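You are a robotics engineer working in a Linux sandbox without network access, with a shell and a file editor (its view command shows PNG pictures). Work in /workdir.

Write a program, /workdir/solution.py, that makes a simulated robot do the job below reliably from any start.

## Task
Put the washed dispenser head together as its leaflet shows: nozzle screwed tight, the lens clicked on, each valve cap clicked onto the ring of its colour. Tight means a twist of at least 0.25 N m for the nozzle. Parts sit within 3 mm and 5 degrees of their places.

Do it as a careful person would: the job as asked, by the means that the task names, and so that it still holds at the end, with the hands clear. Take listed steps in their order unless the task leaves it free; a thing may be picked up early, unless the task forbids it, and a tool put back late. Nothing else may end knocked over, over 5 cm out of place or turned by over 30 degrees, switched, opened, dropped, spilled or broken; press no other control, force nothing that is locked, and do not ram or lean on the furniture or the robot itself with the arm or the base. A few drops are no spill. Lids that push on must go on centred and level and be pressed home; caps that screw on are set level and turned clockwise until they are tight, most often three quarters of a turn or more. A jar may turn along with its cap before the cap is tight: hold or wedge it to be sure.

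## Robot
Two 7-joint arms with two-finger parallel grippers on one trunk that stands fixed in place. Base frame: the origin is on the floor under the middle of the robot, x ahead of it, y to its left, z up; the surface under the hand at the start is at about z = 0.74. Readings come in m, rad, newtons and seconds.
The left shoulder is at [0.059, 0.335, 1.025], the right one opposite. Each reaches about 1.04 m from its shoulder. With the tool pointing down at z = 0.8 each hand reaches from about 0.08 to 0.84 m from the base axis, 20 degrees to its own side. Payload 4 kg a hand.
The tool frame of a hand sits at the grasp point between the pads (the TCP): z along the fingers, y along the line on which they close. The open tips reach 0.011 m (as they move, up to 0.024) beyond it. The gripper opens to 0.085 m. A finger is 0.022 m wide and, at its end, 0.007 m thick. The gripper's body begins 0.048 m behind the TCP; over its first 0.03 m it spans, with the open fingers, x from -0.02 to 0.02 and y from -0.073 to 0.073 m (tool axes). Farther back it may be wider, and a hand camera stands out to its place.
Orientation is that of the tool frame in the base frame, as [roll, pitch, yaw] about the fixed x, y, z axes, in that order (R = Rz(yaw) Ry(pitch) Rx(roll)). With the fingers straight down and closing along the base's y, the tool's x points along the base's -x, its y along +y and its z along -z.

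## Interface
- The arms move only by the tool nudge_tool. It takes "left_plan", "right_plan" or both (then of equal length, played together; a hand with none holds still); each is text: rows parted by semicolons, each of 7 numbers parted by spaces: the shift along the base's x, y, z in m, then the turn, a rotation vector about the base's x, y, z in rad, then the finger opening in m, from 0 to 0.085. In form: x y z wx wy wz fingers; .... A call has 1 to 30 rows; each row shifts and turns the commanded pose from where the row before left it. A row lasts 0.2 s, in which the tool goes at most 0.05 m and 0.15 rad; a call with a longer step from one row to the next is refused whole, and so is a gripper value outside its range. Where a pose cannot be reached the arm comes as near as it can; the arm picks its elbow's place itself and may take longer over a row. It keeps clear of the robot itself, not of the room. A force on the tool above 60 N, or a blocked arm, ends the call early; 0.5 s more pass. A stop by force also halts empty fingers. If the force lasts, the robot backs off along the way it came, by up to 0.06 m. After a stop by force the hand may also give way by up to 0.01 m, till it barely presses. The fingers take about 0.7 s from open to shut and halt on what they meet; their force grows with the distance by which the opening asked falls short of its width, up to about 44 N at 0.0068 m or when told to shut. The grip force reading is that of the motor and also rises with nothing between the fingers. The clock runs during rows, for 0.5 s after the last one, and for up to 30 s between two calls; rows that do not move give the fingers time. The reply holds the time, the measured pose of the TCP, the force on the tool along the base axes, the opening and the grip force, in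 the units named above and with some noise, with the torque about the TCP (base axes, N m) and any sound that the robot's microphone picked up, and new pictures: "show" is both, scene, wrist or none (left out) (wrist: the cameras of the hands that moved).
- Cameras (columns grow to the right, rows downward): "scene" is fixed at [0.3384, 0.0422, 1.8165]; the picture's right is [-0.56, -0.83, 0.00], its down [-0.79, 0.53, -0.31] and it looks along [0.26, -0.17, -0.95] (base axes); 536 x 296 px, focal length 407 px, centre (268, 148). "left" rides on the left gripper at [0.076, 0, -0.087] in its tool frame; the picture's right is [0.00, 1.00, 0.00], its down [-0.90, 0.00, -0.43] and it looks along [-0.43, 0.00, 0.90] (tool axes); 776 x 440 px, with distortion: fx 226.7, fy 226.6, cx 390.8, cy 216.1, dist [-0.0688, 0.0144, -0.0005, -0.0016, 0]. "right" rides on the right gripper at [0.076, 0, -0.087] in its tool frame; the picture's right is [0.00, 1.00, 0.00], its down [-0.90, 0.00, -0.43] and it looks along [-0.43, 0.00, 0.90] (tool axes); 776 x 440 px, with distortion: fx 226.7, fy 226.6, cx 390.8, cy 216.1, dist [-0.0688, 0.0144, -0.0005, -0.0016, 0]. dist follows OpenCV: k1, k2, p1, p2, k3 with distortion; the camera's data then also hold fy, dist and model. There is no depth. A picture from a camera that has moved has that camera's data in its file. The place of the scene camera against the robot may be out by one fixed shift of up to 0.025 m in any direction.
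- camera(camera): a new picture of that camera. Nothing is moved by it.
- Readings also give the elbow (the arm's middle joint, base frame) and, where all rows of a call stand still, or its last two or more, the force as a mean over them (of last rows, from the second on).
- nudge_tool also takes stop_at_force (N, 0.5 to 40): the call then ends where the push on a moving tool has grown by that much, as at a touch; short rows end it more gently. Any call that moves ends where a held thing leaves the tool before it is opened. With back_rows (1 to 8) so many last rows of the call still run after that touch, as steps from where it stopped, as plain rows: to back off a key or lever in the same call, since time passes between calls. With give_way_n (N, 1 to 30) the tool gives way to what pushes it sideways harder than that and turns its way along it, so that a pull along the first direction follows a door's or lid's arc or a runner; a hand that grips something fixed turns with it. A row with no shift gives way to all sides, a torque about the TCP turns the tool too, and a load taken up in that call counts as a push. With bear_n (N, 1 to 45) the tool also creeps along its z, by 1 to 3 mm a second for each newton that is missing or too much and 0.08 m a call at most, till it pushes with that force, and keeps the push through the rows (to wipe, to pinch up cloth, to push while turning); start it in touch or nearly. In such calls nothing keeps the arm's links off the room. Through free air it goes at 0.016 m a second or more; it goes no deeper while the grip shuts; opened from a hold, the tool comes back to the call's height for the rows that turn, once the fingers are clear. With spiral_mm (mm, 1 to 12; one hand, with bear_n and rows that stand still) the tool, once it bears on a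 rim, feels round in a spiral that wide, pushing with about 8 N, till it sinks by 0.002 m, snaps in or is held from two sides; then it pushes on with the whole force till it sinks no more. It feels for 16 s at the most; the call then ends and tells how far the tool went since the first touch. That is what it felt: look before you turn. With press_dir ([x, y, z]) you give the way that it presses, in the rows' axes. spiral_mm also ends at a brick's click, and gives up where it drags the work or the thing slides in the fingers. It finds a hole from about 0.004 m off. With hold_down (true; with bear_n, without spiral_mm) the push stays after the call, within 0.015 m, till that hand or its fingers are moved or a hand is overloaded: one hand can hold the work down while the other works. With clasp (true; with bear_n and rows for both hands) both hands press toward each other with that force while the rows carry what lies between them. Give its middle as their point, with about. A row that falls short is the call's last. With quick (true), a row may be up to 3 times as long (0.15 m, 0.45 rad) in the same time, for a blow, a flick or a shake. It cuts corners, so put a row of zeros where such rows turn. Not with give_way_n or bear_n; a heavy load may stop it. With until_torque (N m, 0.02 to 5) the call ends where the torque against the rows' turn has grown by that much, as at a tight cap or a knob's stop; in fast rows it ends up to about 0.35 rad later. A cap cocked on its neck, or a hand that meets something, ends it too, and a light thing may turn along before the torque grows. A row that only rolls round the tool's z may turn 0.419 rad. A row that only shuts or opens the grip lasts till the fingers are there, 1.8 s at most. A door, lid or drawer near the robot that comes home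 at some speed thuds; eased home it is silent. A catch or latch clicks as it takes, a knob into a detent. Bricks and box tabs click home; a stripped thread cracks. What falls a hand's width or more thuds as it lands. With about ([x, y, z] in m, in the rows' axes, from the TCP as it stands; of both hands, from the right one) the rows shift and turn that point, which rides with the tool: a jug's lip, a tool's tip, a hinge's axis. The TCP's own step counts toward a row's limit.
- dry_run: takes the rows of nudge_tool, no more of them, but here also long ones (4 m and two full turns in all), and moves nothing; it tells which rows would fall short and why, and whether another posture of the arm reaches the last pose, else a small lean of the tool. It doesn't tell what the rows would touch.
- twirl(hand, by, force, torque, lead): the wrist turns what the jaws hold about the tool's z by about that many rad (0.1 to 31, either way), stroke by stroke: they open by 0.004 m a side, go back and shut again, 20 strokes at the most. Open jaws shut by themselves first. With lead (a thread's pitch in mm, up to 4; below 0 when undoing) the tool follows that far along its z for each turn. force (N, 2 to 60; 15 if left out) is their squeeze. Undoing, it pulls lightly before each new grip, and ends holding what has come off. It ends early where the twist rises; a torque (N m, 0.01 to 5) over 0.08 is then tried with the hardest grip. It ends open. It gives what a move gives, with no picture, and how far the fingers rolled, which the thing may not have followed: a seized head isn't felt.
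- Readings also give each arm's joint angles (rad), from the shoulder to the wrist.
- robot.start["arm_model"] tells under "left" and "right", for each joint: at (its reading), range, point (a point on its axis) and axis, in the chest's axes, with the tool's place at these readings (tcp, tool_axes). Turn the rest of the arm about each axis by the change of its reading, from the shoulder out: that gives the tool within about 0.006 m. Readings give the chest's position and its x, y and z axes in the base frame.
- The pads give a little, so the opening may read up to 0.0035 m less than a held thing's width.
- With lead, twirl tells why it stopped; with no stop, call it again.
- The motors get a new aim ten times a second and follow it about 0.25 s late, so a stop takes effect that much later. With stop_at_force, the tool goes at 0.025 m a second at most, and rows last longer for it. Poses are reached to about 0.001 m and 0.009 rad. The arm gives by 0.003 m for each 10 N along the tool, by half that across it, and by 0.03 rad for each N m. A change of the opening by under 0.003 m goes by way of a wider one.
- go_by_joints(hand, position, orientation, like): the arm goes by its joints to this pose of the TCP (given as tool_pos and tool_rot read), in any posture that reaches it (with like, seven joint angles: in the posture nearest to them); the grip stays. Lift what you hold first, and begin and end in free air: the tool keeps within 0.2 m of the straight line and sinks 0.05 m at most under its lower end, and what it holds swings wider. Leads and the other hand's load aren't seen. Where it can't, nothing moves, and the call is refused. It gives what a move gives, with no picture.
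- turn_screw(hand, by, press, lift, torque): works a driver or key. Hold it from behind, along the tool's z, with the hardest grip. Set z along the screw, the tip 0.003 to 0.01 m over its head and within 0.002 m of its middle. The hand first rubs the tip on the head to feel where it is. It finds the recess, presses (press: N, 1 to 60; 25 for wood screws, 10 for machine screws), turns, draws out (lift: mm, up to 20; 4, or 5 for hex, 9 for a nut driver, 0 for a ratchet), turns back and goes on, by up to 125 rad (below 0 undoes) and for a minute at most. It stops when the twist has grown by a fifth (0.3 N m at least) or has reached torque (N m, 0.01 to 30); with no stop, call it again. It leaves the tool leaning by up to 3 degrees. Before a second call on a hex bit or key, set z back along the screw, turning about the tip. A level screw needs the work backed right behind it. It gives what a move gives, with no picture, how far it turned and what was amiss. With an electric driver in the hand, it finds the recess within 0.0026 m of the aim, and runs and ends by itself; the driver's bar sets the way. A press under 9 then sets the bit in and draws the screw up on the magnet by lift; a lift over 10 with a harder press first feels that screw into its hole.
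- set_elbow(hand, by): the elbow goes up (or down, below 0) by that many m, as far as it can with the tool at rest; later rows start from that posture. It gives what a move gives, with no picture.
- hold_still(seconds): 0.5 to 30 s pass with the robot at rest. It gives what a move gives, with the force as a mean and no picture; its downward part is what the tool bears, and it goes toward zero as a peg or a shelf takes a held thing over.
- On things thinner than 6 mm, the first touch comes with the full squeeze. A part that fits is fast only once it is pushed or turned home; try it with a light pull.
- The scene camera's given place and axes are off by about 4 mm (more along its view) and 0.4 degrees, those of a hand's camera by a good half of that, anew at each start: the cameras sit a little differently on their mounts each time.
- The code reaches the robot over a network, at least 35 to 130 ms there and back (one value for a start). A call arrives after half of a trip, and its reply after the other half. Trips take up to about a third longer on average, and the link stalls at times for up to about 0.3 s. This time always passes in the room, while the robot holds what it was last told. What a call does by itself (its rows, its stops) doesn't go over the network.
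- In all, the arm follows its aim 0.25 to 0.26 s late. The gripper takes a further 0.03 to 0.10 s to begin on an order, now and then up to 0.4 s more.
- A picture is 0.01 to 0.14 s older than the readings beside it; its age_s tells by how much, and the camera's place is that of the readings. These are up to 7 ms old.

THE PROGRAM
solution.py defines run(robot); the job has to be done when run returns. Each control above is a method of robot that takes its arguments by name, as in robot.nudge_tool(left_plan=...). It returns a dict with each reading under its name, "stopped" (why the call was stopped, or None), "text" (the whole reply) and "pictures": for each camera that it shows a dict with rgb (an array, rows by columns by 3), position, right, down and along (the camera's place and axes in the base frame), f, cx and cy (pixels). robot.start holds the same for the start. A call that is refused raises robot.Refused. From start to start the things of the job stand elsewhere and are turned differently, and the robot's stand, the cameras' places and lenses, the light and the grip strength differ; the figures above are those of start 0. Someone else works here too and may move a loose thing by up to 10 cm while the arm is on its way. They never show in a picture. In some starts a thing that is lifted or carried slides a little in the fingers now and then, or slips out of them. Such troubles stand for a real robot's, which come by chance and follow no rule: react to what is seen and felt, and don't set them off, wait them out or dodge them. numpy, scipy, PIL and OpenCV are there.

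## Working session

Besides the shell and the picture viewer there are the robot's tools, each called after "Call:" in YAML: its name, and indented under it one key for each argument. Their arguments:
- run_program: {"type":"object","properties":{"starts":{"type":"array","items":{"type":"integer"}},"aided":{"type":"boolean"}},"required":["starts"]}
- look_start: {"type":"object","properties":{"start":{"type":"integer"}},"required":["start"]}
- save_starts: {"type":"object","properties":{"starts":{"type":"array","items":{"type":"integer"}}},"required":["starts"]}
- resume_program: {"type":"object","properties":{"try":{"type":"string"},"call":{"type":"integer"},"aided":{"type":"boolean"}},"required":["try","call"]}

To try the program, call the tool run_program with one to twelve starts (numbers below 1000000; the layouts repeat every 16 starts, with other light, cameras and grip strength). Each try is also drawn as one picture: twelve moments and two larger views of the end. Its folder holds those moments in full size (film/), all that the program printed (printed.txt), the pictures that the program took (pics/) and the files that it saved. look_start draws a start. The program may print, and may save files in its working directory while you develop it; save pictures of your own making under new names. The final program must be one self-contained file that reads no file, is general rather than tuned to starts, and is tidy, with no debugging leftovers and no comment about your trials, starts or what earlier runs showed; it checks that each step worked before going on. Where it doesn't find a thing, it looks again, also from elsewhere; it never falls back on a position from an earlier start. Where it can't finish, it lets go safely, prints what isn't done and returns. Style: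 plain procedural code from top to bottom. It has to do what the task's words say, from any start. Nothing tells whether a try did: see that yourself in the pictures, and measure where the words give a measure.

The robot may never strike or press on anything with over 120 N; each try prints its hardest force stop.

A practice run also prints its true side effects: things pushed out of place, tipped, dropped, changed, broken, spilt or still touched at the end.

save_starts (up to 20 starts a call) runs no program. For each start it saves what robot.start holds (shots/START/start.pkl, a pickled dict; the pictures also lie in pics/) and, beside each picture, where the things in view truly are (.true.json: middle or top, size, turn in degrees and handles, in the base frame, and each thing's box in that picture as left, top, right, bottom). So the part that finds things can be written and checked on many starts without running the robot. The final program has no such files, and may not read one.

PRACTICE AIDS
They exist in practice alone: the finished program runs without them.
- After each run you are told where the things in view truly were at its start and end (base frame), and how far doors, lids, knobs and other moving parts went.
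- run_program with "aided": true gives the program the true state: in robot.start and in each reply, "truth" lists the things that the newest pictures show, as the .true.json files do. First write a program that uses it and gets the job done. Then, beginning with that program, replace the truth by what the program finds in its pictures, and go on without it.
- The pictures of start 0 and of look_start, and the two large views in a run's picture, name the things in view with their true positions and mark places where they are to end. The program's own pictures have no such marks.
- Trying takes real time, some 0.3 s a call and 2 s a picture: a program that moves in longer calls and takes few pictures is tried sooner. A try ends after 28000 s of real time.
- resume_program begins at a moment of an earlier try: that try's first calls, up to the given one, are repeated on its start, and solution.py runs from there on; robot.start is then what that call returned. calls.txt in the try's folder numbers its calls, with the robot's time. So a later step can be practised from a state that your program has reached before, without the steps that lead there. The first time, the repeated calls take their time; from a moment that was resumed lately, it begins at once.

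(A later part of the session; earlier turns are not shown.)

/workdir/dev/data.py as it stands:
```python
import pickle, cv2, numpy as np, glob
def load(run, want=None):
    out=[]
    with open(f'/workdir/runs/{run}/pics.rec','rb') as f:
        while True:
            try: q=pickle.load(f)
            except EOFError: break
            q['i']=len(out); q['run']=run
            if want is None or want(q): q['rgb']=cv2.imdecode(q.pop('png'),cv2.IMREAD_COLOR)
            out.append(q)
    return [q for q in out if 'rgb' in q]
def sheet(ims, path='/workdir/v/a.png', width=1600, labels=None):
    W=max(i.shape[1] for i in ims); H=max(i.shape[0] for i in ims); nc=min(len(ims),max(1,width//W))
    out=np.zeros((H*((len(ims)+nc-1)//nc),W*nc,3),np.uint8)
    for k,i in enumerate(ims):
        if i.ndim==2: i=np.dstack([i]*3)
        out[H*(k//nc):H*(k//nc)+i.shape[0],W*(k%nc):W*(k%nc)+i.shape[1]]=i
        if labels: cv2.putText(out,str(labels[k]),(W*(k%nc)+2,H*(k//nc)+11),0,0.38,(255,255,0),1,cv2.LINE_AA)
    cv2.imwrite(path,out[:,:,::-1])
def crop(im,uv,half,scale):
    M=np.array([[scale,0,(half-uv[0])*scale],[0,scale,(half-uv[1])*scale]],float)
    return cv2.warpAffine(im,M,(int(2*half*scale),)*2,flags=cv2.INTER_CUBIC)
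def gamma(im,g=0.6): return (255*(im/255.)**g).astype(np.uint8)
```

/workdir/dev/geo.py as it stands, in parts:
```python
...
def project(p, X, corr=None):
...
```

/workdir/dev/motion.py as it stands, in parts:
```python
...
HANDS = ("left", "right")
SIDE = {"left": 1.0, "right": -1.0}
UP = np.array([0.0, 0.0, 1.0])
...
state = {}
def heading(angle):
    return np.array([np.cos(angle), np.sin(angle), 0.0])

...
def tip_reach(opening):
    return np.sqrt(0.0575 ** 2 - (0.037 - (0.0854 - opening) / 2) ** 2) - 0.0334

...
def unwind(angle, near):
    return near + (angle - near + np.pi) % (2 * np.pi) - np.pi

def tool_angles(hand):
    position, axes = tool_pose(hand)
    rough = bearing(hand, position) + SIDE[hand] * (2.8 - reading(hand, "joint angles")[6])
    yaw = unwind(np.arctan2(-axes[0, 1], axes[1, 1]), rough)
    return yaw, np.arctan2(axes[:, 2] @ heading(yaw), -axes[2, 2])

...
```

View /workdir/v/a.png

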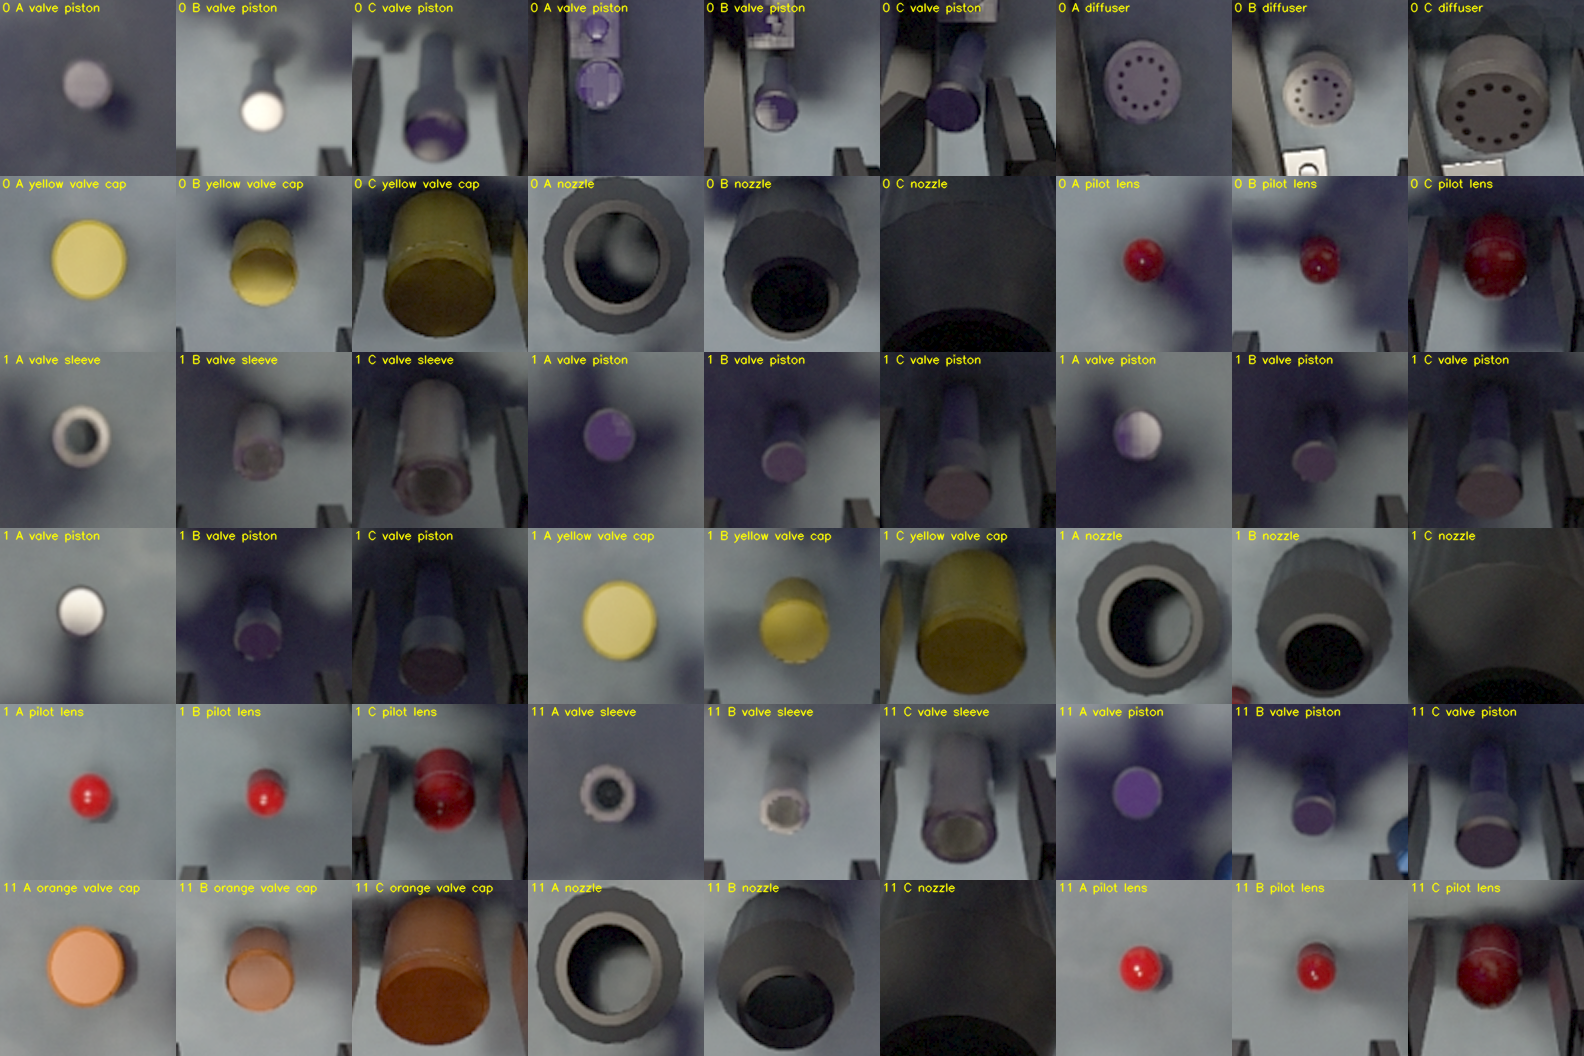

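```bash
cd /workdir/dev; cat > t3.py <<'EOF'
from data import *; from geo import project
ims=[];lab=[]
for run in ['009_start0','009_start1','009_start2','009_start11']:
    P=load(run,lambda q:q['tag'] and q['tag'][:2] in('A2','B2'))
    for k,p in enumerate(P):
        n=p['tag'][3:]
        if p['tag'][0]!='B': continue
        t=min([t for t in p['truth'] if t['name']==n],key=lambda t:np.linalg.norm(np.array(t['centre'])-p['read'][p['cam']+'_tool_pos']))
        for q in P[k-1:k+1]:
            ims.append(gamma(crop(q['rgb'],project(q,t['centre']),44,2))); lab.append(run[9:]+' '+q['tag'][:1]+' %d %d'%(t['yaw'],t['tilt']))
sheet(ims,labels=lab,width=1420)
P=load('009_start1',lambda q:q['tag']=='survey2')
sheet([P[i]['rgb'][:330] for i in [0,1,2,3,6,7]],'/workdir/v/b.png')
EOF
python3 t3.py
```

```text
(no output)
```

View /workdir/v/a.png

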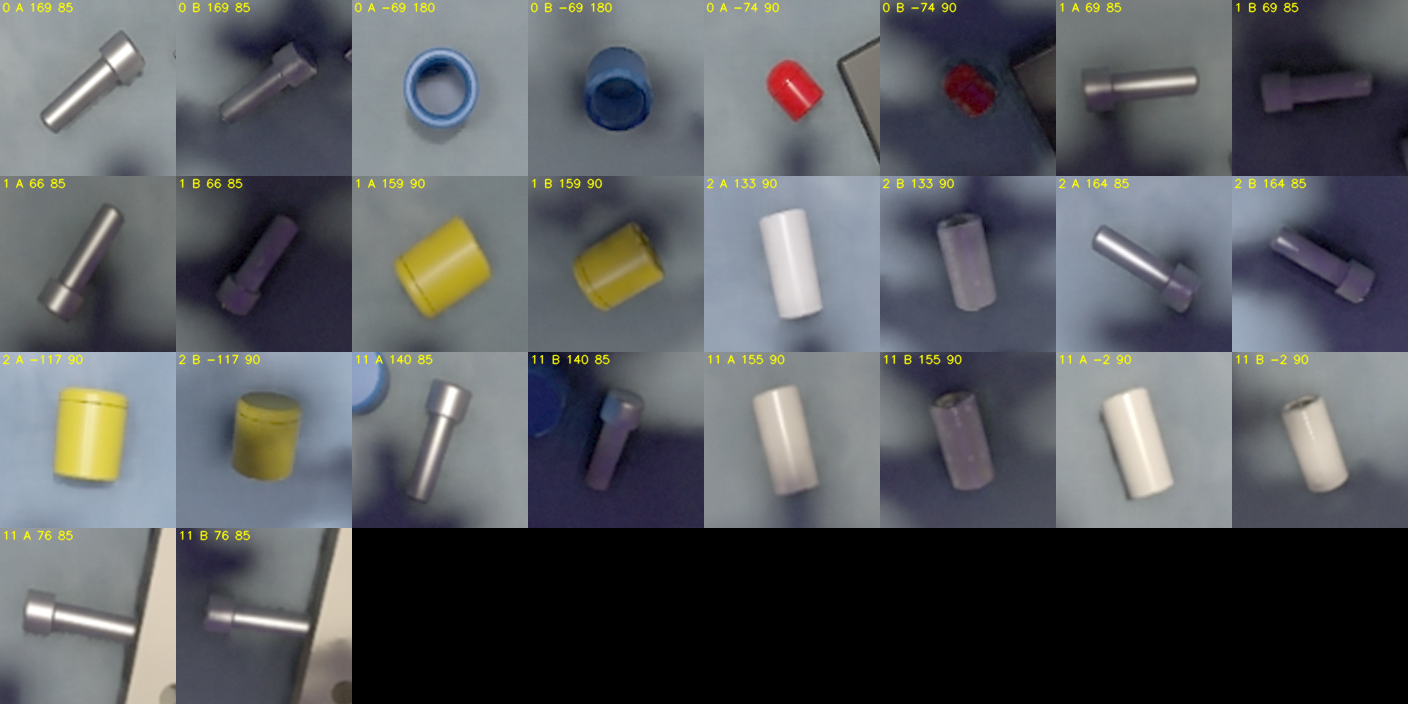

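View /workdir/v/b.png

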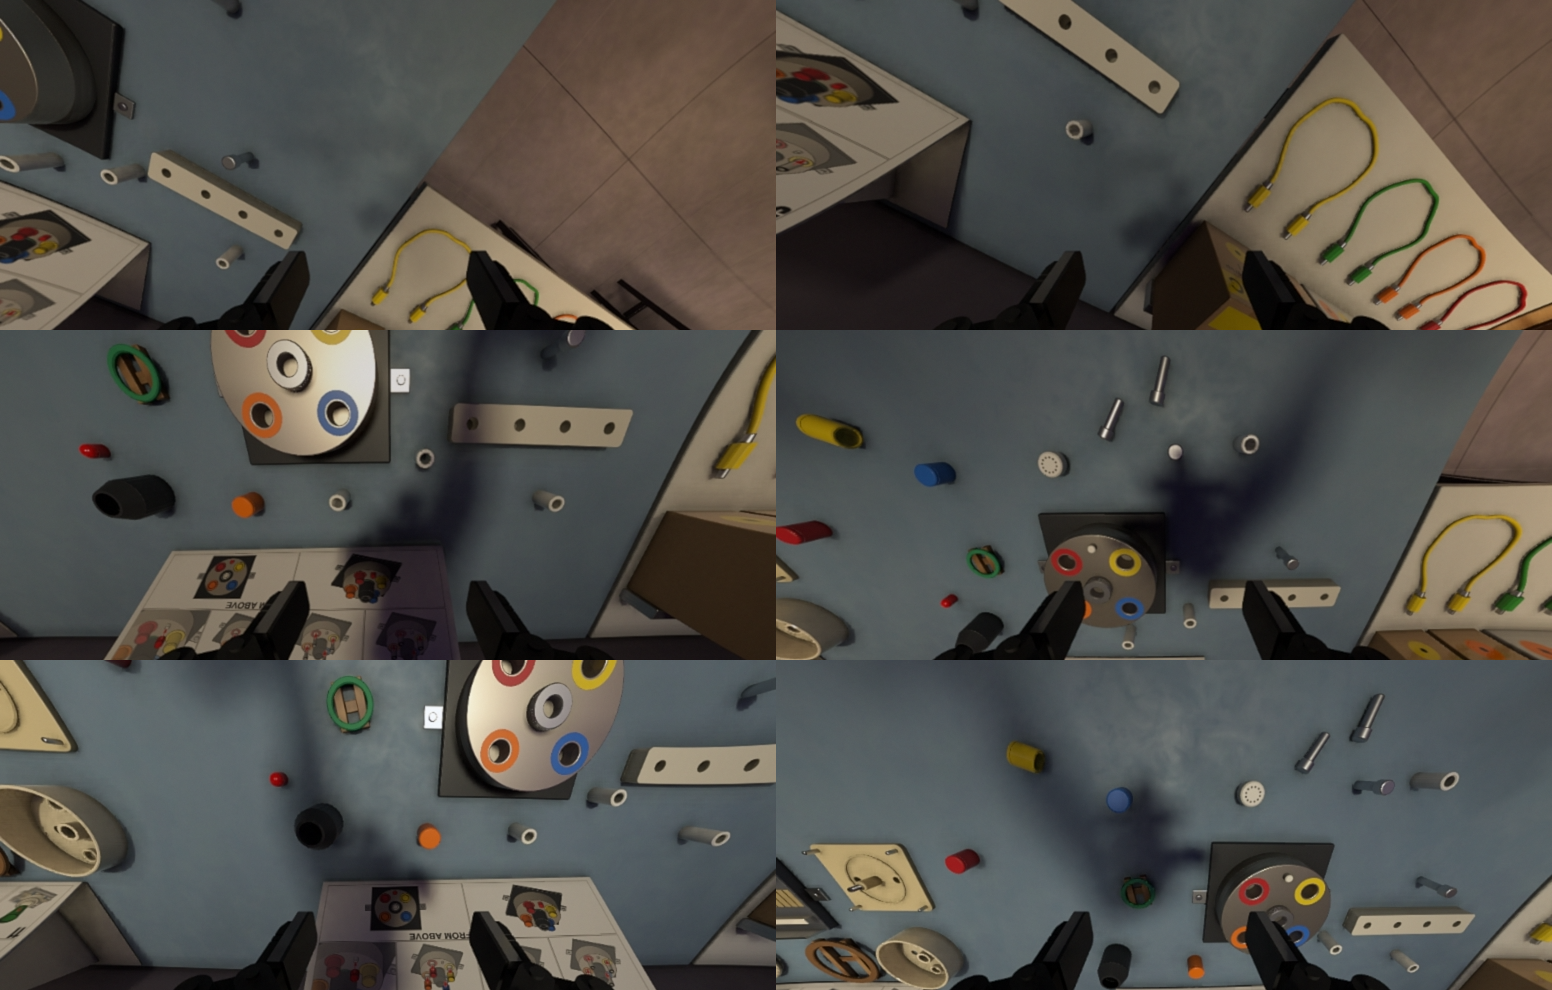

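```bash
cd /workdir/dev; cat > vision.py <<'EOF'

HEAD_HEIGHT = 0.055
RING_CIRCLE, RING_RADIUS, DISC_RADIUS, POST_CIRCLE = 0.054, 0.0204, 0.076, 0.061
RING_ANGLE = {"orange": -0.25 * np.pi, "blue": 0.25 * np.pi, "yellow": 0.75 * np.pi, "red": -0.75 * np.pi}
HUE = {"red": 183.0, "orange": 228.0, "yellow": 257.0, "green": 325.0, "blue": 40.0}


def project(view, points, mount=None):
    mount = state["mount"][view["hand"]] if mount is None else mount
    local = ((points - view["position"]) @ view["axes"].T - mount[:3]) @ Rotation.from_rotvec(mount[3:]).as_matrix()
    depth = np.maximum(local[..., 2], 0.01)
    x, y = np.clip(local[..., 0] / depth, -3, 3), np.clip(local[..., 1] / depth, -3, 3)
    k1, k2, p1, p2, k3 = view["dist"]
    r2 = x * x + y * y
    radial = 1 + r2 * (k1 + r2 * (k2 + r2 * k3))
    return np.stack([view["f"] * (x * radial + 2 * p1 * x * y + p2 * (r2 + 2 * x * x)) + view["cx"],
                     view["fy"] * (y * radial + p1 * (r2 + 2 * y * y) + 2 * p2 * x * y) + view["cy"]], -1)


def sample(image, pixels):
    flat = pixels.reshape(-1, pixels.shape[-2], 2).astype(np.float32)
    return cv2.remap(image, flat, None, cv2.INTER_LINEAR).reshape(pixels.shape[:-1] + image.shape[2:])


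def finger_boxes(opening):
    """Corners of boxes round the pads and links of both fingers, in the tool frame."""
    half, tip = opening / 2, tip_reach(opening)
    boxes = []
    for side in (-1, 1):
        for width, inner, outer, low, high in ((0.0115, 0.0, 0.008, 0.0, 0.012), (0.0115, 0.0, 0.014, 0.012, 0.038),
                                               (0.020, 0.002, 0.034, 0.038, 0.075)):
            boxes.append([[x, side * (half + y), tip - z] for x in (-width, width) for y in (inner, outer) for z in (low, high)])
    return np.array(boxes)


def prepare(hand, picture, tool_position, tool_axes, opening):
    view = {key: picture[key] for key in ("f", "cx", "cy")}
    view.update(hand=hand, position=np.array(picture["position"], float), fy=picture.get("fy", picture["f"]),
                dist=picture.get("dist", np.zeros(5)))
    left, _, right = np.linalg.svd(np.array([picture[key] for key in ("right", "down", "along")], float))
    view["axes"] = left @ right
    red, green, blue = cv2.split(np.log(cv2.GaussianBlur(picture["rgb"].astype(np.float32), (0, 0), 0.7) + 10.0))
    view["tone"] = np.dstack([(red + green + blue) / 3, green - red, blue - green])

    clear = np.zeros(red.shape, np.uint8)
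    clear[2:int(view["cy"] + 0.55 * view["fy"]), 2:-2] = 1
    for box in finger_boxes(opening):
        corners = project(view, tool_position + box @ tool_axes.T)
        cv2.fillConvexPoly(clear, cv2.convexHull(np.round(corners).astype(np.int32)), 0)
    view["clear"] = cv2.erode(clear, np.ones((5, 5), np.uint8)).astype(np.float32)

    cool = view["tone"][(clear > 0) & (view["tone"][..., 1] > 0.03) & (view["tone"][..., 2] > -0.03)]
    view["table_tone"] = np.median(cool, axis=0) if len(cool) > 500 else np.median(view["tone"][clear > 0], axis=0)

    dx = cv2.Sobel(view["tone"], cv2.CV_32F, 1, 0) / 8
    dy = cv2.Sobel(view["tone"], cv2.CV_32F, 0, 1) / 8
    xx, yy, xy = (dx * dx).sum(2), (dy * dy).sum(2), (dx * dy).sum(2)
    norm = cv2.dilate(xx + yy, np.ones((3, 3), np.uint8)) + 0.02 ** 2
    view["edges"] = np.dstack([xx - yy, 2 * xy]) / norm[..., None] * view["clear"][..., None]
    return view


def grid(low, high, step):
    xs, ys = np.arange(low[0], high[0], step), np.arange(low[1], high[1], step)
    return np.stack([*np.meshgrid(xs, ys, indexing="ij"), np.zeros((len(xs), len(ys)))], -1)


def view_weight(view, points):
    ray = view["position"] - points
    return (np.maximum(ray[..., 2], 0) ** 2 / (ray ** 2).sum(-1) ** 2).astype(np.float32)


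def colour_match(chroma, colour):
    """How well (0 to 1) a chroma, taken against the table's, shows a paint colour."""
    miss = (np.degrees(np.arctan2(chroma[..., 1], chroma[..., 0])) - HUE[colour] + 180) % 360 - 180
    strength = np.linalg.norm(chroma, axis=-1) / (0.25 if colour == "blue" else 0.6)
    return np.exp(-(miss / (35 if colour in ("blue", "green") else 20)) ** 2) * np.clip(2 * strength - 1, 0, 1)


def fused_map(views, points, measure):
    total, weight = 0.0, 1.0
    for view in views:
        pixels = project(view, points)
        share = view_weight(view, points) * sample(view["clear"], pixels)
        total, weight = total + measure(view, pixels) * share[..., None], weight + share
    return total / weight[..., None]


def ring_place(head, colour):
    return head[:3] + RING_CIRCLE * heading(head[3] + RING_ANGLE[colour])


def find_head(views):
    step = 0.002
    cells = grid((0.25, -0.5), (0.9, 0.5), step) + (state["table"] + HEAD_HEIGHT) * UP
    paint = fused_map(views, cells, lambda view, pixels: np.dstack(
        [colour_match((sample(view["tone"], pixels) - view["table_tone"])[..., 1:], colour) for colour in RING_ANGLE]))
    radius = np.hypot(*np.mgrid[-10:11, -10:11]) * step
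    band = (radius > 0.012) & (radius < 0.020)
    rings = cv2.filter2D(paint.astype(np.float32), -1, band / band.sum())
    best = (0.0, None)
    for turn in np.radians(np.arange(0, 360, 3)):
        fit = sum(np.roll(rings[..., k], -np.round(RING_CIRCLE * heading(turn + angle)[:2] / step).astype(int), (0, 1))
                  for k, angle in enumerate(RING_ANGLE.values())) / 4
        if fit.max() > best[0]:
            best = (fit.max(), np.r_[cells.reshape(-1, 3)[fit.argmax()], unwind(turn, 0)])
    state['head_score'] = best[0]
    return best[1] if best[0] > 0.25 else None


def calibrate(views, head):
    """Fits the head's pose and the error of each hand camera's mounting to the rims of the rings."""
    angles = np.arange(48) * 2 * np.pi / 48
    outward = np.tile(np.stack([np.cos(angles), np.sin(angles), 0 * angles], -1), (4, 1))
    tangent = np.cross(UP, outward)

    def rims(guess):
        return np.repeat([ring_place(guess, colour) for colour in RING_ANGLE], 48, axis=0) + guess[4] * outward

    def mount(guess, view):
        return guess[5:].reshape(2, 6)[HANDS.index(view["hand"])]

    def misses(guess, seen):
        result = [(guess[5:] / np.tile([0.01] * 3 + [0.02] * 3, 2)), [(guess[2] - head[2]) / 0.005]]
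        for view, (pixels, normals, good) in zip(views, seen):
            result.append(((project(view, rims(guess), mount(guess, view)) - pixels) * normals).sum(1)[good])
        return np.concatenate(result)

    guess = np.r_[head, RING_RADIUS, np.zeros(12)]
    for span in (0.006, 0.005, 0.003, 0.002, 0.0015):
        seen = []
        for view in views:
            offsets = np.arange(-span, span, 0.0001)
            pixels = project(view, rims(guess)[:, None] + offsets[:, None] * outward[:, None], mount(guess, view))
            chroma = np.linalg.norm((sample(view["tone"], pixels) - view["table_tone"])[..., 1:] + view["table_tone"][1:], axis=-1)
            peak = ndimage.gaussian_filter1d(chroma, 5, axis=1, order=1).argmin(1)
            found = pixels[np.arange(len(peak)), peak]
            along = project(view, rims(guess) + 1e-4 * tangent, mount(guess, view)) - project(view, rims(guess), mount(guess, view))
            normals = along[:, ::-1] * [1, -1] / np.linalg.norm(along, axis=1, keepdims=True)
            good = (peak > 2) & (peak < len(offsets) - 3) & (sample(view["clear"], pixels).min(1) > 0.5)
            seen.append((found, normals, good))
        fit = least_squares(misses, guess, args=(seen,), loss="cauchy", f_scale=span * 200, x_scale=0.001)
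        guess = fit.x
    for k, hand in enumerate(HANDS):
        state["mount"][hand] = guess[5:].reshape(2, 6)[k]
    state['ring_r'] = guess[4]
    return guess[:4], np.median(np.abs(fit.fun))
EOF
cat > lib.py <<'EOF'
import sys, time
for _f in ['motion.py','vision.py','parts.py']:
    try: _s=open('/workdir/dev/'+_f).read()
    except FileNotFoundError: continue
    exec(compile(_s,_f,'exec'))
from data import *
np.set_printoptions(precision=2,suppress=True,linewidth=170)
def reset(): state.update(table=0.74,mount={h:np.zeros(6) for h in HANDS},shoulder={h:np.array([0.059,SIDE[h]*0.335,1.025]) for h in HANDS})
def mk(p):
    h=p['cam']; r=p['read']
    v=prepare(h,p,np.array(r[h+'_tool_pos']),Rotation.from_euler('xyz',r[h+'_tool_rot']).as_matrix(),r[h+'_finger_gap']); v['p']=p; return v
reset()
EOF
cat > t4.py <<'EOF'
from lib import *
for run in ['009_start0','009_start1','009_start2','009_start11']:
    reset(); t0=time.time()
    V=[mk(p) for p in load(run,lambda q:q['tag']=='survey')]; t1=time.time()
    head=find_head(V); print(run,head*1000,state['head_score'],t1-t0,time.time()-t1)
    H=[mk(p) for p in load(run,lambda q:q['tag']=='head')]; t1=time.time()
    head,res=calibrate(H,head); print('   ',head*1000,res,state['ring_r']*1000,state['mount']['left']*1000,state['mount']['right']*1000,time.time()-t1)
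    pickle.dump((head,state['mount']),open(f'/workdir/runs/{run}/cal.pkl','wb'))
    for sub in ([0,1,2,3],[4,5,6,7]):
        h2,res=calibrate([H[i] for i in sub],head); print('      one hand',(h2-head)*1000,res)
im=V[0]['p']['rgb']*(0.5+0.5*V[0]['clear'][...,None])
C=[mk(p) for p in load(run,lambda q:q['tag']=='C valve piston')][0]
sheet([im.astype(np.uint8)[150:],(gamma(C['p']['rgb'],0.4)*(0.6+0.4*C['clear'][...,None])).astype(np.uint8)[150:]])
EOF
python3 t4.py
```

```text
009_start0 [582. -70. 795.   0.] 0.7273827 2.1152641773223877 0.9370801448822021
    [580.65 -70.26 795.09 -25.75] 0.2214739832365876 19.94607848170529 [ 0.28  2.31  0.61  6.63 -2.68 22.3 ] [  1.63   1.24   0.08   0.54 -12.19  24.75] 1.0776317119598389
      one hand [-0.21  0.35  1.11  8.79] 0.13095651402137223
      one hand [ 1.46  0.14  0.09 14.68] 0.13718599929513003
009_start1 [582.  28. 795.   0.] 0.7606836 1.2507755756378174 0.886868953704834
    [582.    29.76 793.55   3.48] 0.23189211049936714 19.8601698072489 [ 2.76 -0.74  3.14 -1.37 -2.52 -2.43] [-1.34 -1.82 -1.13 -5.58  2.14 -3.9 ] 1.2734203338623047
      one hand [-0.04  0.55  0.7   5.86] 0.1874438374456172
      one hand [-1.13  0.07 -0.55 31.09] 0.1467186179686136
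009_start2 [580. -20. 795.   0.] 0.758482 0.7008438110351562 0.8792057037353516
    [580.9  -20.16 794.91 -53.2 ] 0.32001984070996026 19.940693254663096 [  2.27   2.02  -3.15   3.13 -25.14  49.74] [  1.06   0.8   -1.4   -4.61 -17.93  43.68] 2.0975708961486816
      one hand [ 0.91  0.17  1.74 17.21] 0.13582942528994418
      one hand [ 0.33  0.79  0.54 53.85] 0.15017039831237292
009_start11 [582.  78. 795.   0.] 0.6627027 0.7174506187438965 0.8593652248382568
    [582.12  79.74 793.52   0.44] 0.20054264513535386 19.936606439308036 [ 1.37 -2.81 -0.28 -6.97  6.   -0.49] [ 1.03 -0.41  0.09 -3.18  3.73 -0.94] 1.2050116062164307
      one hand [-0.23  0.71  0.81  5.37] 0.14773382235075344
      one hand [-0.74 -0.42  0.4   6.75] 0.13730936814519445
```

View /workdir/v/a.png

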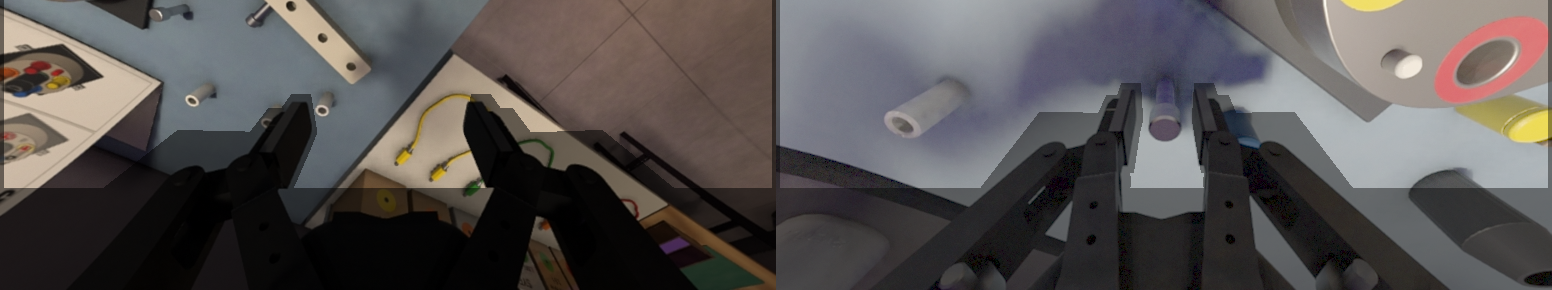

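```bash
cd /workdir && ls -la . dev runs && cat dev/motion.py
```

```text
.:
total 48
drwxr-xr-x  8 agent agent 4096 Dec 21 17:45 .
drwxr-xr-x 22 root  root  4096 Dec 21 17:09 ..
drwxr-xr-x  2 agent agent 4096 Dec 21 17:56 dev
drwxr-xr-x  2 agent agent 4096 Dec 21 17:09 pics
drwxr-xr-x 13 agent agent 4096 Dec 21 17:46 runs
drwxr-xr-x 18 agent agent 4096 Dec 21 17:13 shots
-rw-r--r--  1 agent agent 8332 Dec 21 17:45 solution.py
drwxr-xr-x  3 agent agent 4096 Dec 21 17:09 start0
drwxr-xr-x  2 agent agent 4096 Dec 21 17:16 v

dev:
total 64
drwxr-xr-x 2 agent agent 4096 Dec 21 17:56 .
drwxr-xr-x 8 agent agent 4096 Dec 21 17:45 ..
-rw-r--r-- 1 agent agent 3335 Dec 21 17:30 base.py
-rw-r--r-- 1 agent agent 1196 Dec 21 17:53 data.py
-rw-r--r-- 1 agent agent 2295 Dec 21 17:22 geo.py
-rw-r--r-- 1 agent agent  589 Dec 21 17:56 lib.py
-rw-r--r-- 1 agent agent 2853 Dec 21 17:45 motion.py
-rw-r--r-- 1 agent agent  938 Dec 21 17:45 rec.py
-rw-r--r-- 1 agent agent  658 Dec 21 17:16 show.py
-rw-r--r-- 1 agent agent  587 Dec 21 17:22 t1.py
-rw-r--r-- 1 agent agent 1733 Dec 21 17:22 t2.py
-rw-r--r-- 1 agent agent  741 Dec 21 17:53 t3.py
-rw-r--r-- 1 agent agent  954 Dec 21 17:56 t4.py
-rw-r--r-- 1 agent agent 7647 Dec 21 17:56 vision.py
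-rw-r--r-- 1 agent agent  276 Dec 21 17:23 x0.pkl

runs:
total 52
drwxr-xr-x 13 agent agent 4096 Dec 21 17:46 .
drwxr-xr-x  8 agent agent 4096 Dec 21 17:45 ..
drwxr-xr-x  3 agent agent 4096 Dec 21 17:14 002_start8
drwxr-xr-x  4 agent agent 4096 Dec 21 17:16 003_start0
drwxr-xr-x  4 agent agent 4096 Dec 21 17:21 004_start0
drwxr-xr-x  4 agent agent 4096 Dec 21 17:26 005_start0
drwxr-xr-x  4 agent agent 4096 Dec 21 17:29 006_start0
drwxr-xr-x  4 agent agent 4096 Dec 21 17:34 007_start0
drwxr-xr-x  4 agent agent 4096 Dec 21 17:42 008_start0
drwxr-xr-x  4 agent agent 4096 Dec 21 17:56 009_start0
drwxr-xr-x  4 agent agent 4096 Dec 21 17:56 009_start1
drwxr-xr-x  4 agent agent 4096 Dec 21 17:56 009_start11
drwxr-xr-x  4 agent agent 4096 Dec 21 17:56 009_start2
import cv2
import numpy as np
from scipy import ndimage
from scipy.optimize import least_squares
from scipy.spatial.transform import Rotation

HANDS = ("left", "right")
SIDE = {"left": 1.0, "right": -1.0}
UP = np.array([0.0, 0.0, 1.0])
CAMERA_ON_TOOL = np.array([0.076, 0.0, -0.087])
WRIST_TO_TCP = 0.3095
REACH = 0.715
state = {}

def heading(angle):
    return np.array([np.cos(angle), np.sin(angle), 0.0])

def attitude(yaw, lean=0.0):
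    return Rotation.from_euler("yz", [-lean, yaw]).as_matrix() @ np.diag([-1.0, 1.0, -1.0])

def tip_reach(opening):
    return np.sqrt(0.0575 ** 2 - (0.037 - (0.0854 - opening) / 2) ** 2) - 0.0334

def reading(hand, name):
    return np.array(state["reply"][f"{hand}_{name}"], float)

def tool_pose(hand):
    return reading(hand, "tool_pos"), Rotation.from_euler("xyz", reading(hand, "tool_rot")).as_matrix()

def bearing(hand, point):
    offset = point - state["shoulder"][hand]
    return np.arctan2(offset[1], offset[0])

def unwind(angle, near):
    return near + (angle - near + np.pi) % (2 * np.pi) - np.pi

def tool_angles(hand):
    position, axes = tool_pose(hand)
    rough = bearing(hand, position) + SIDE[hand] * (2.8 - reading(hand, "joint angles")[6])
    yaw = unwind(np.arctan2(-axes[0, 1], axes[1, 1]), rough)
    return yaw, np.arctan2(axes[:, 2] @ heading(yaw), -axes[2, 2])

def wrist_yaw(hand, position, yaw):
    middle = bearing(hand, position) + SIDE[hand] * 2.8
    yaw = unwind(yaw, middle)
    return yaw, abs(yaw - middle)

def reachable(hand, position, yaw, lean=0.0):
    wrist = position - WRIST_TO_TCP * attitude(yaw, lean)[:, 2]
    return 0.3 < np.linalg.norm(wrist - state["shoulder"][hand]) < REACH and wrist_yaw(hand, wrist, yaw)[1] < 2.55

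def play(hand, steps, **options):
    rows = [" ".join(f"{v:.5f}" for v in (*step, state["opening"][hand])) for step in steps]
    while rows:
        last = len(rows) <= 30
        state["reply"] = state["robot"].nudge_tool(**{hand + "_plan": "; ".join(rows[:30])}, **{k: v for k, v in options.items() if last or k != "show"})
        rows = rows[30:]
        if state["reply"]["stopped"] or "out of reach" in state["reply"]["text"]:
            return False
    return True

def steps_through(hand, poses, stride=0.045):
    position, axes = tool_pose(hand)
    angles = np.array(tool_angles(hand))
    steps = []
    for goal, *goal_angles in poses:
        shift, turn = goal - position, np.array(goal_angles) - angles
        count = int(max(1, np.ceil(np.linalg.norm(shift) / stride), np.ceil(np.linalg.norm(turn) / 0.125)))
        for i in range(1, count + 1):
            following = attitude(*(angles + turn * i / count))
            steps.append([*(shift / count), *Rotation.from_matrix(following @ axes.T).as_rotvec()])
            axes = following
        position, angles = goal, np.array(goal_angles)
    return steps
```

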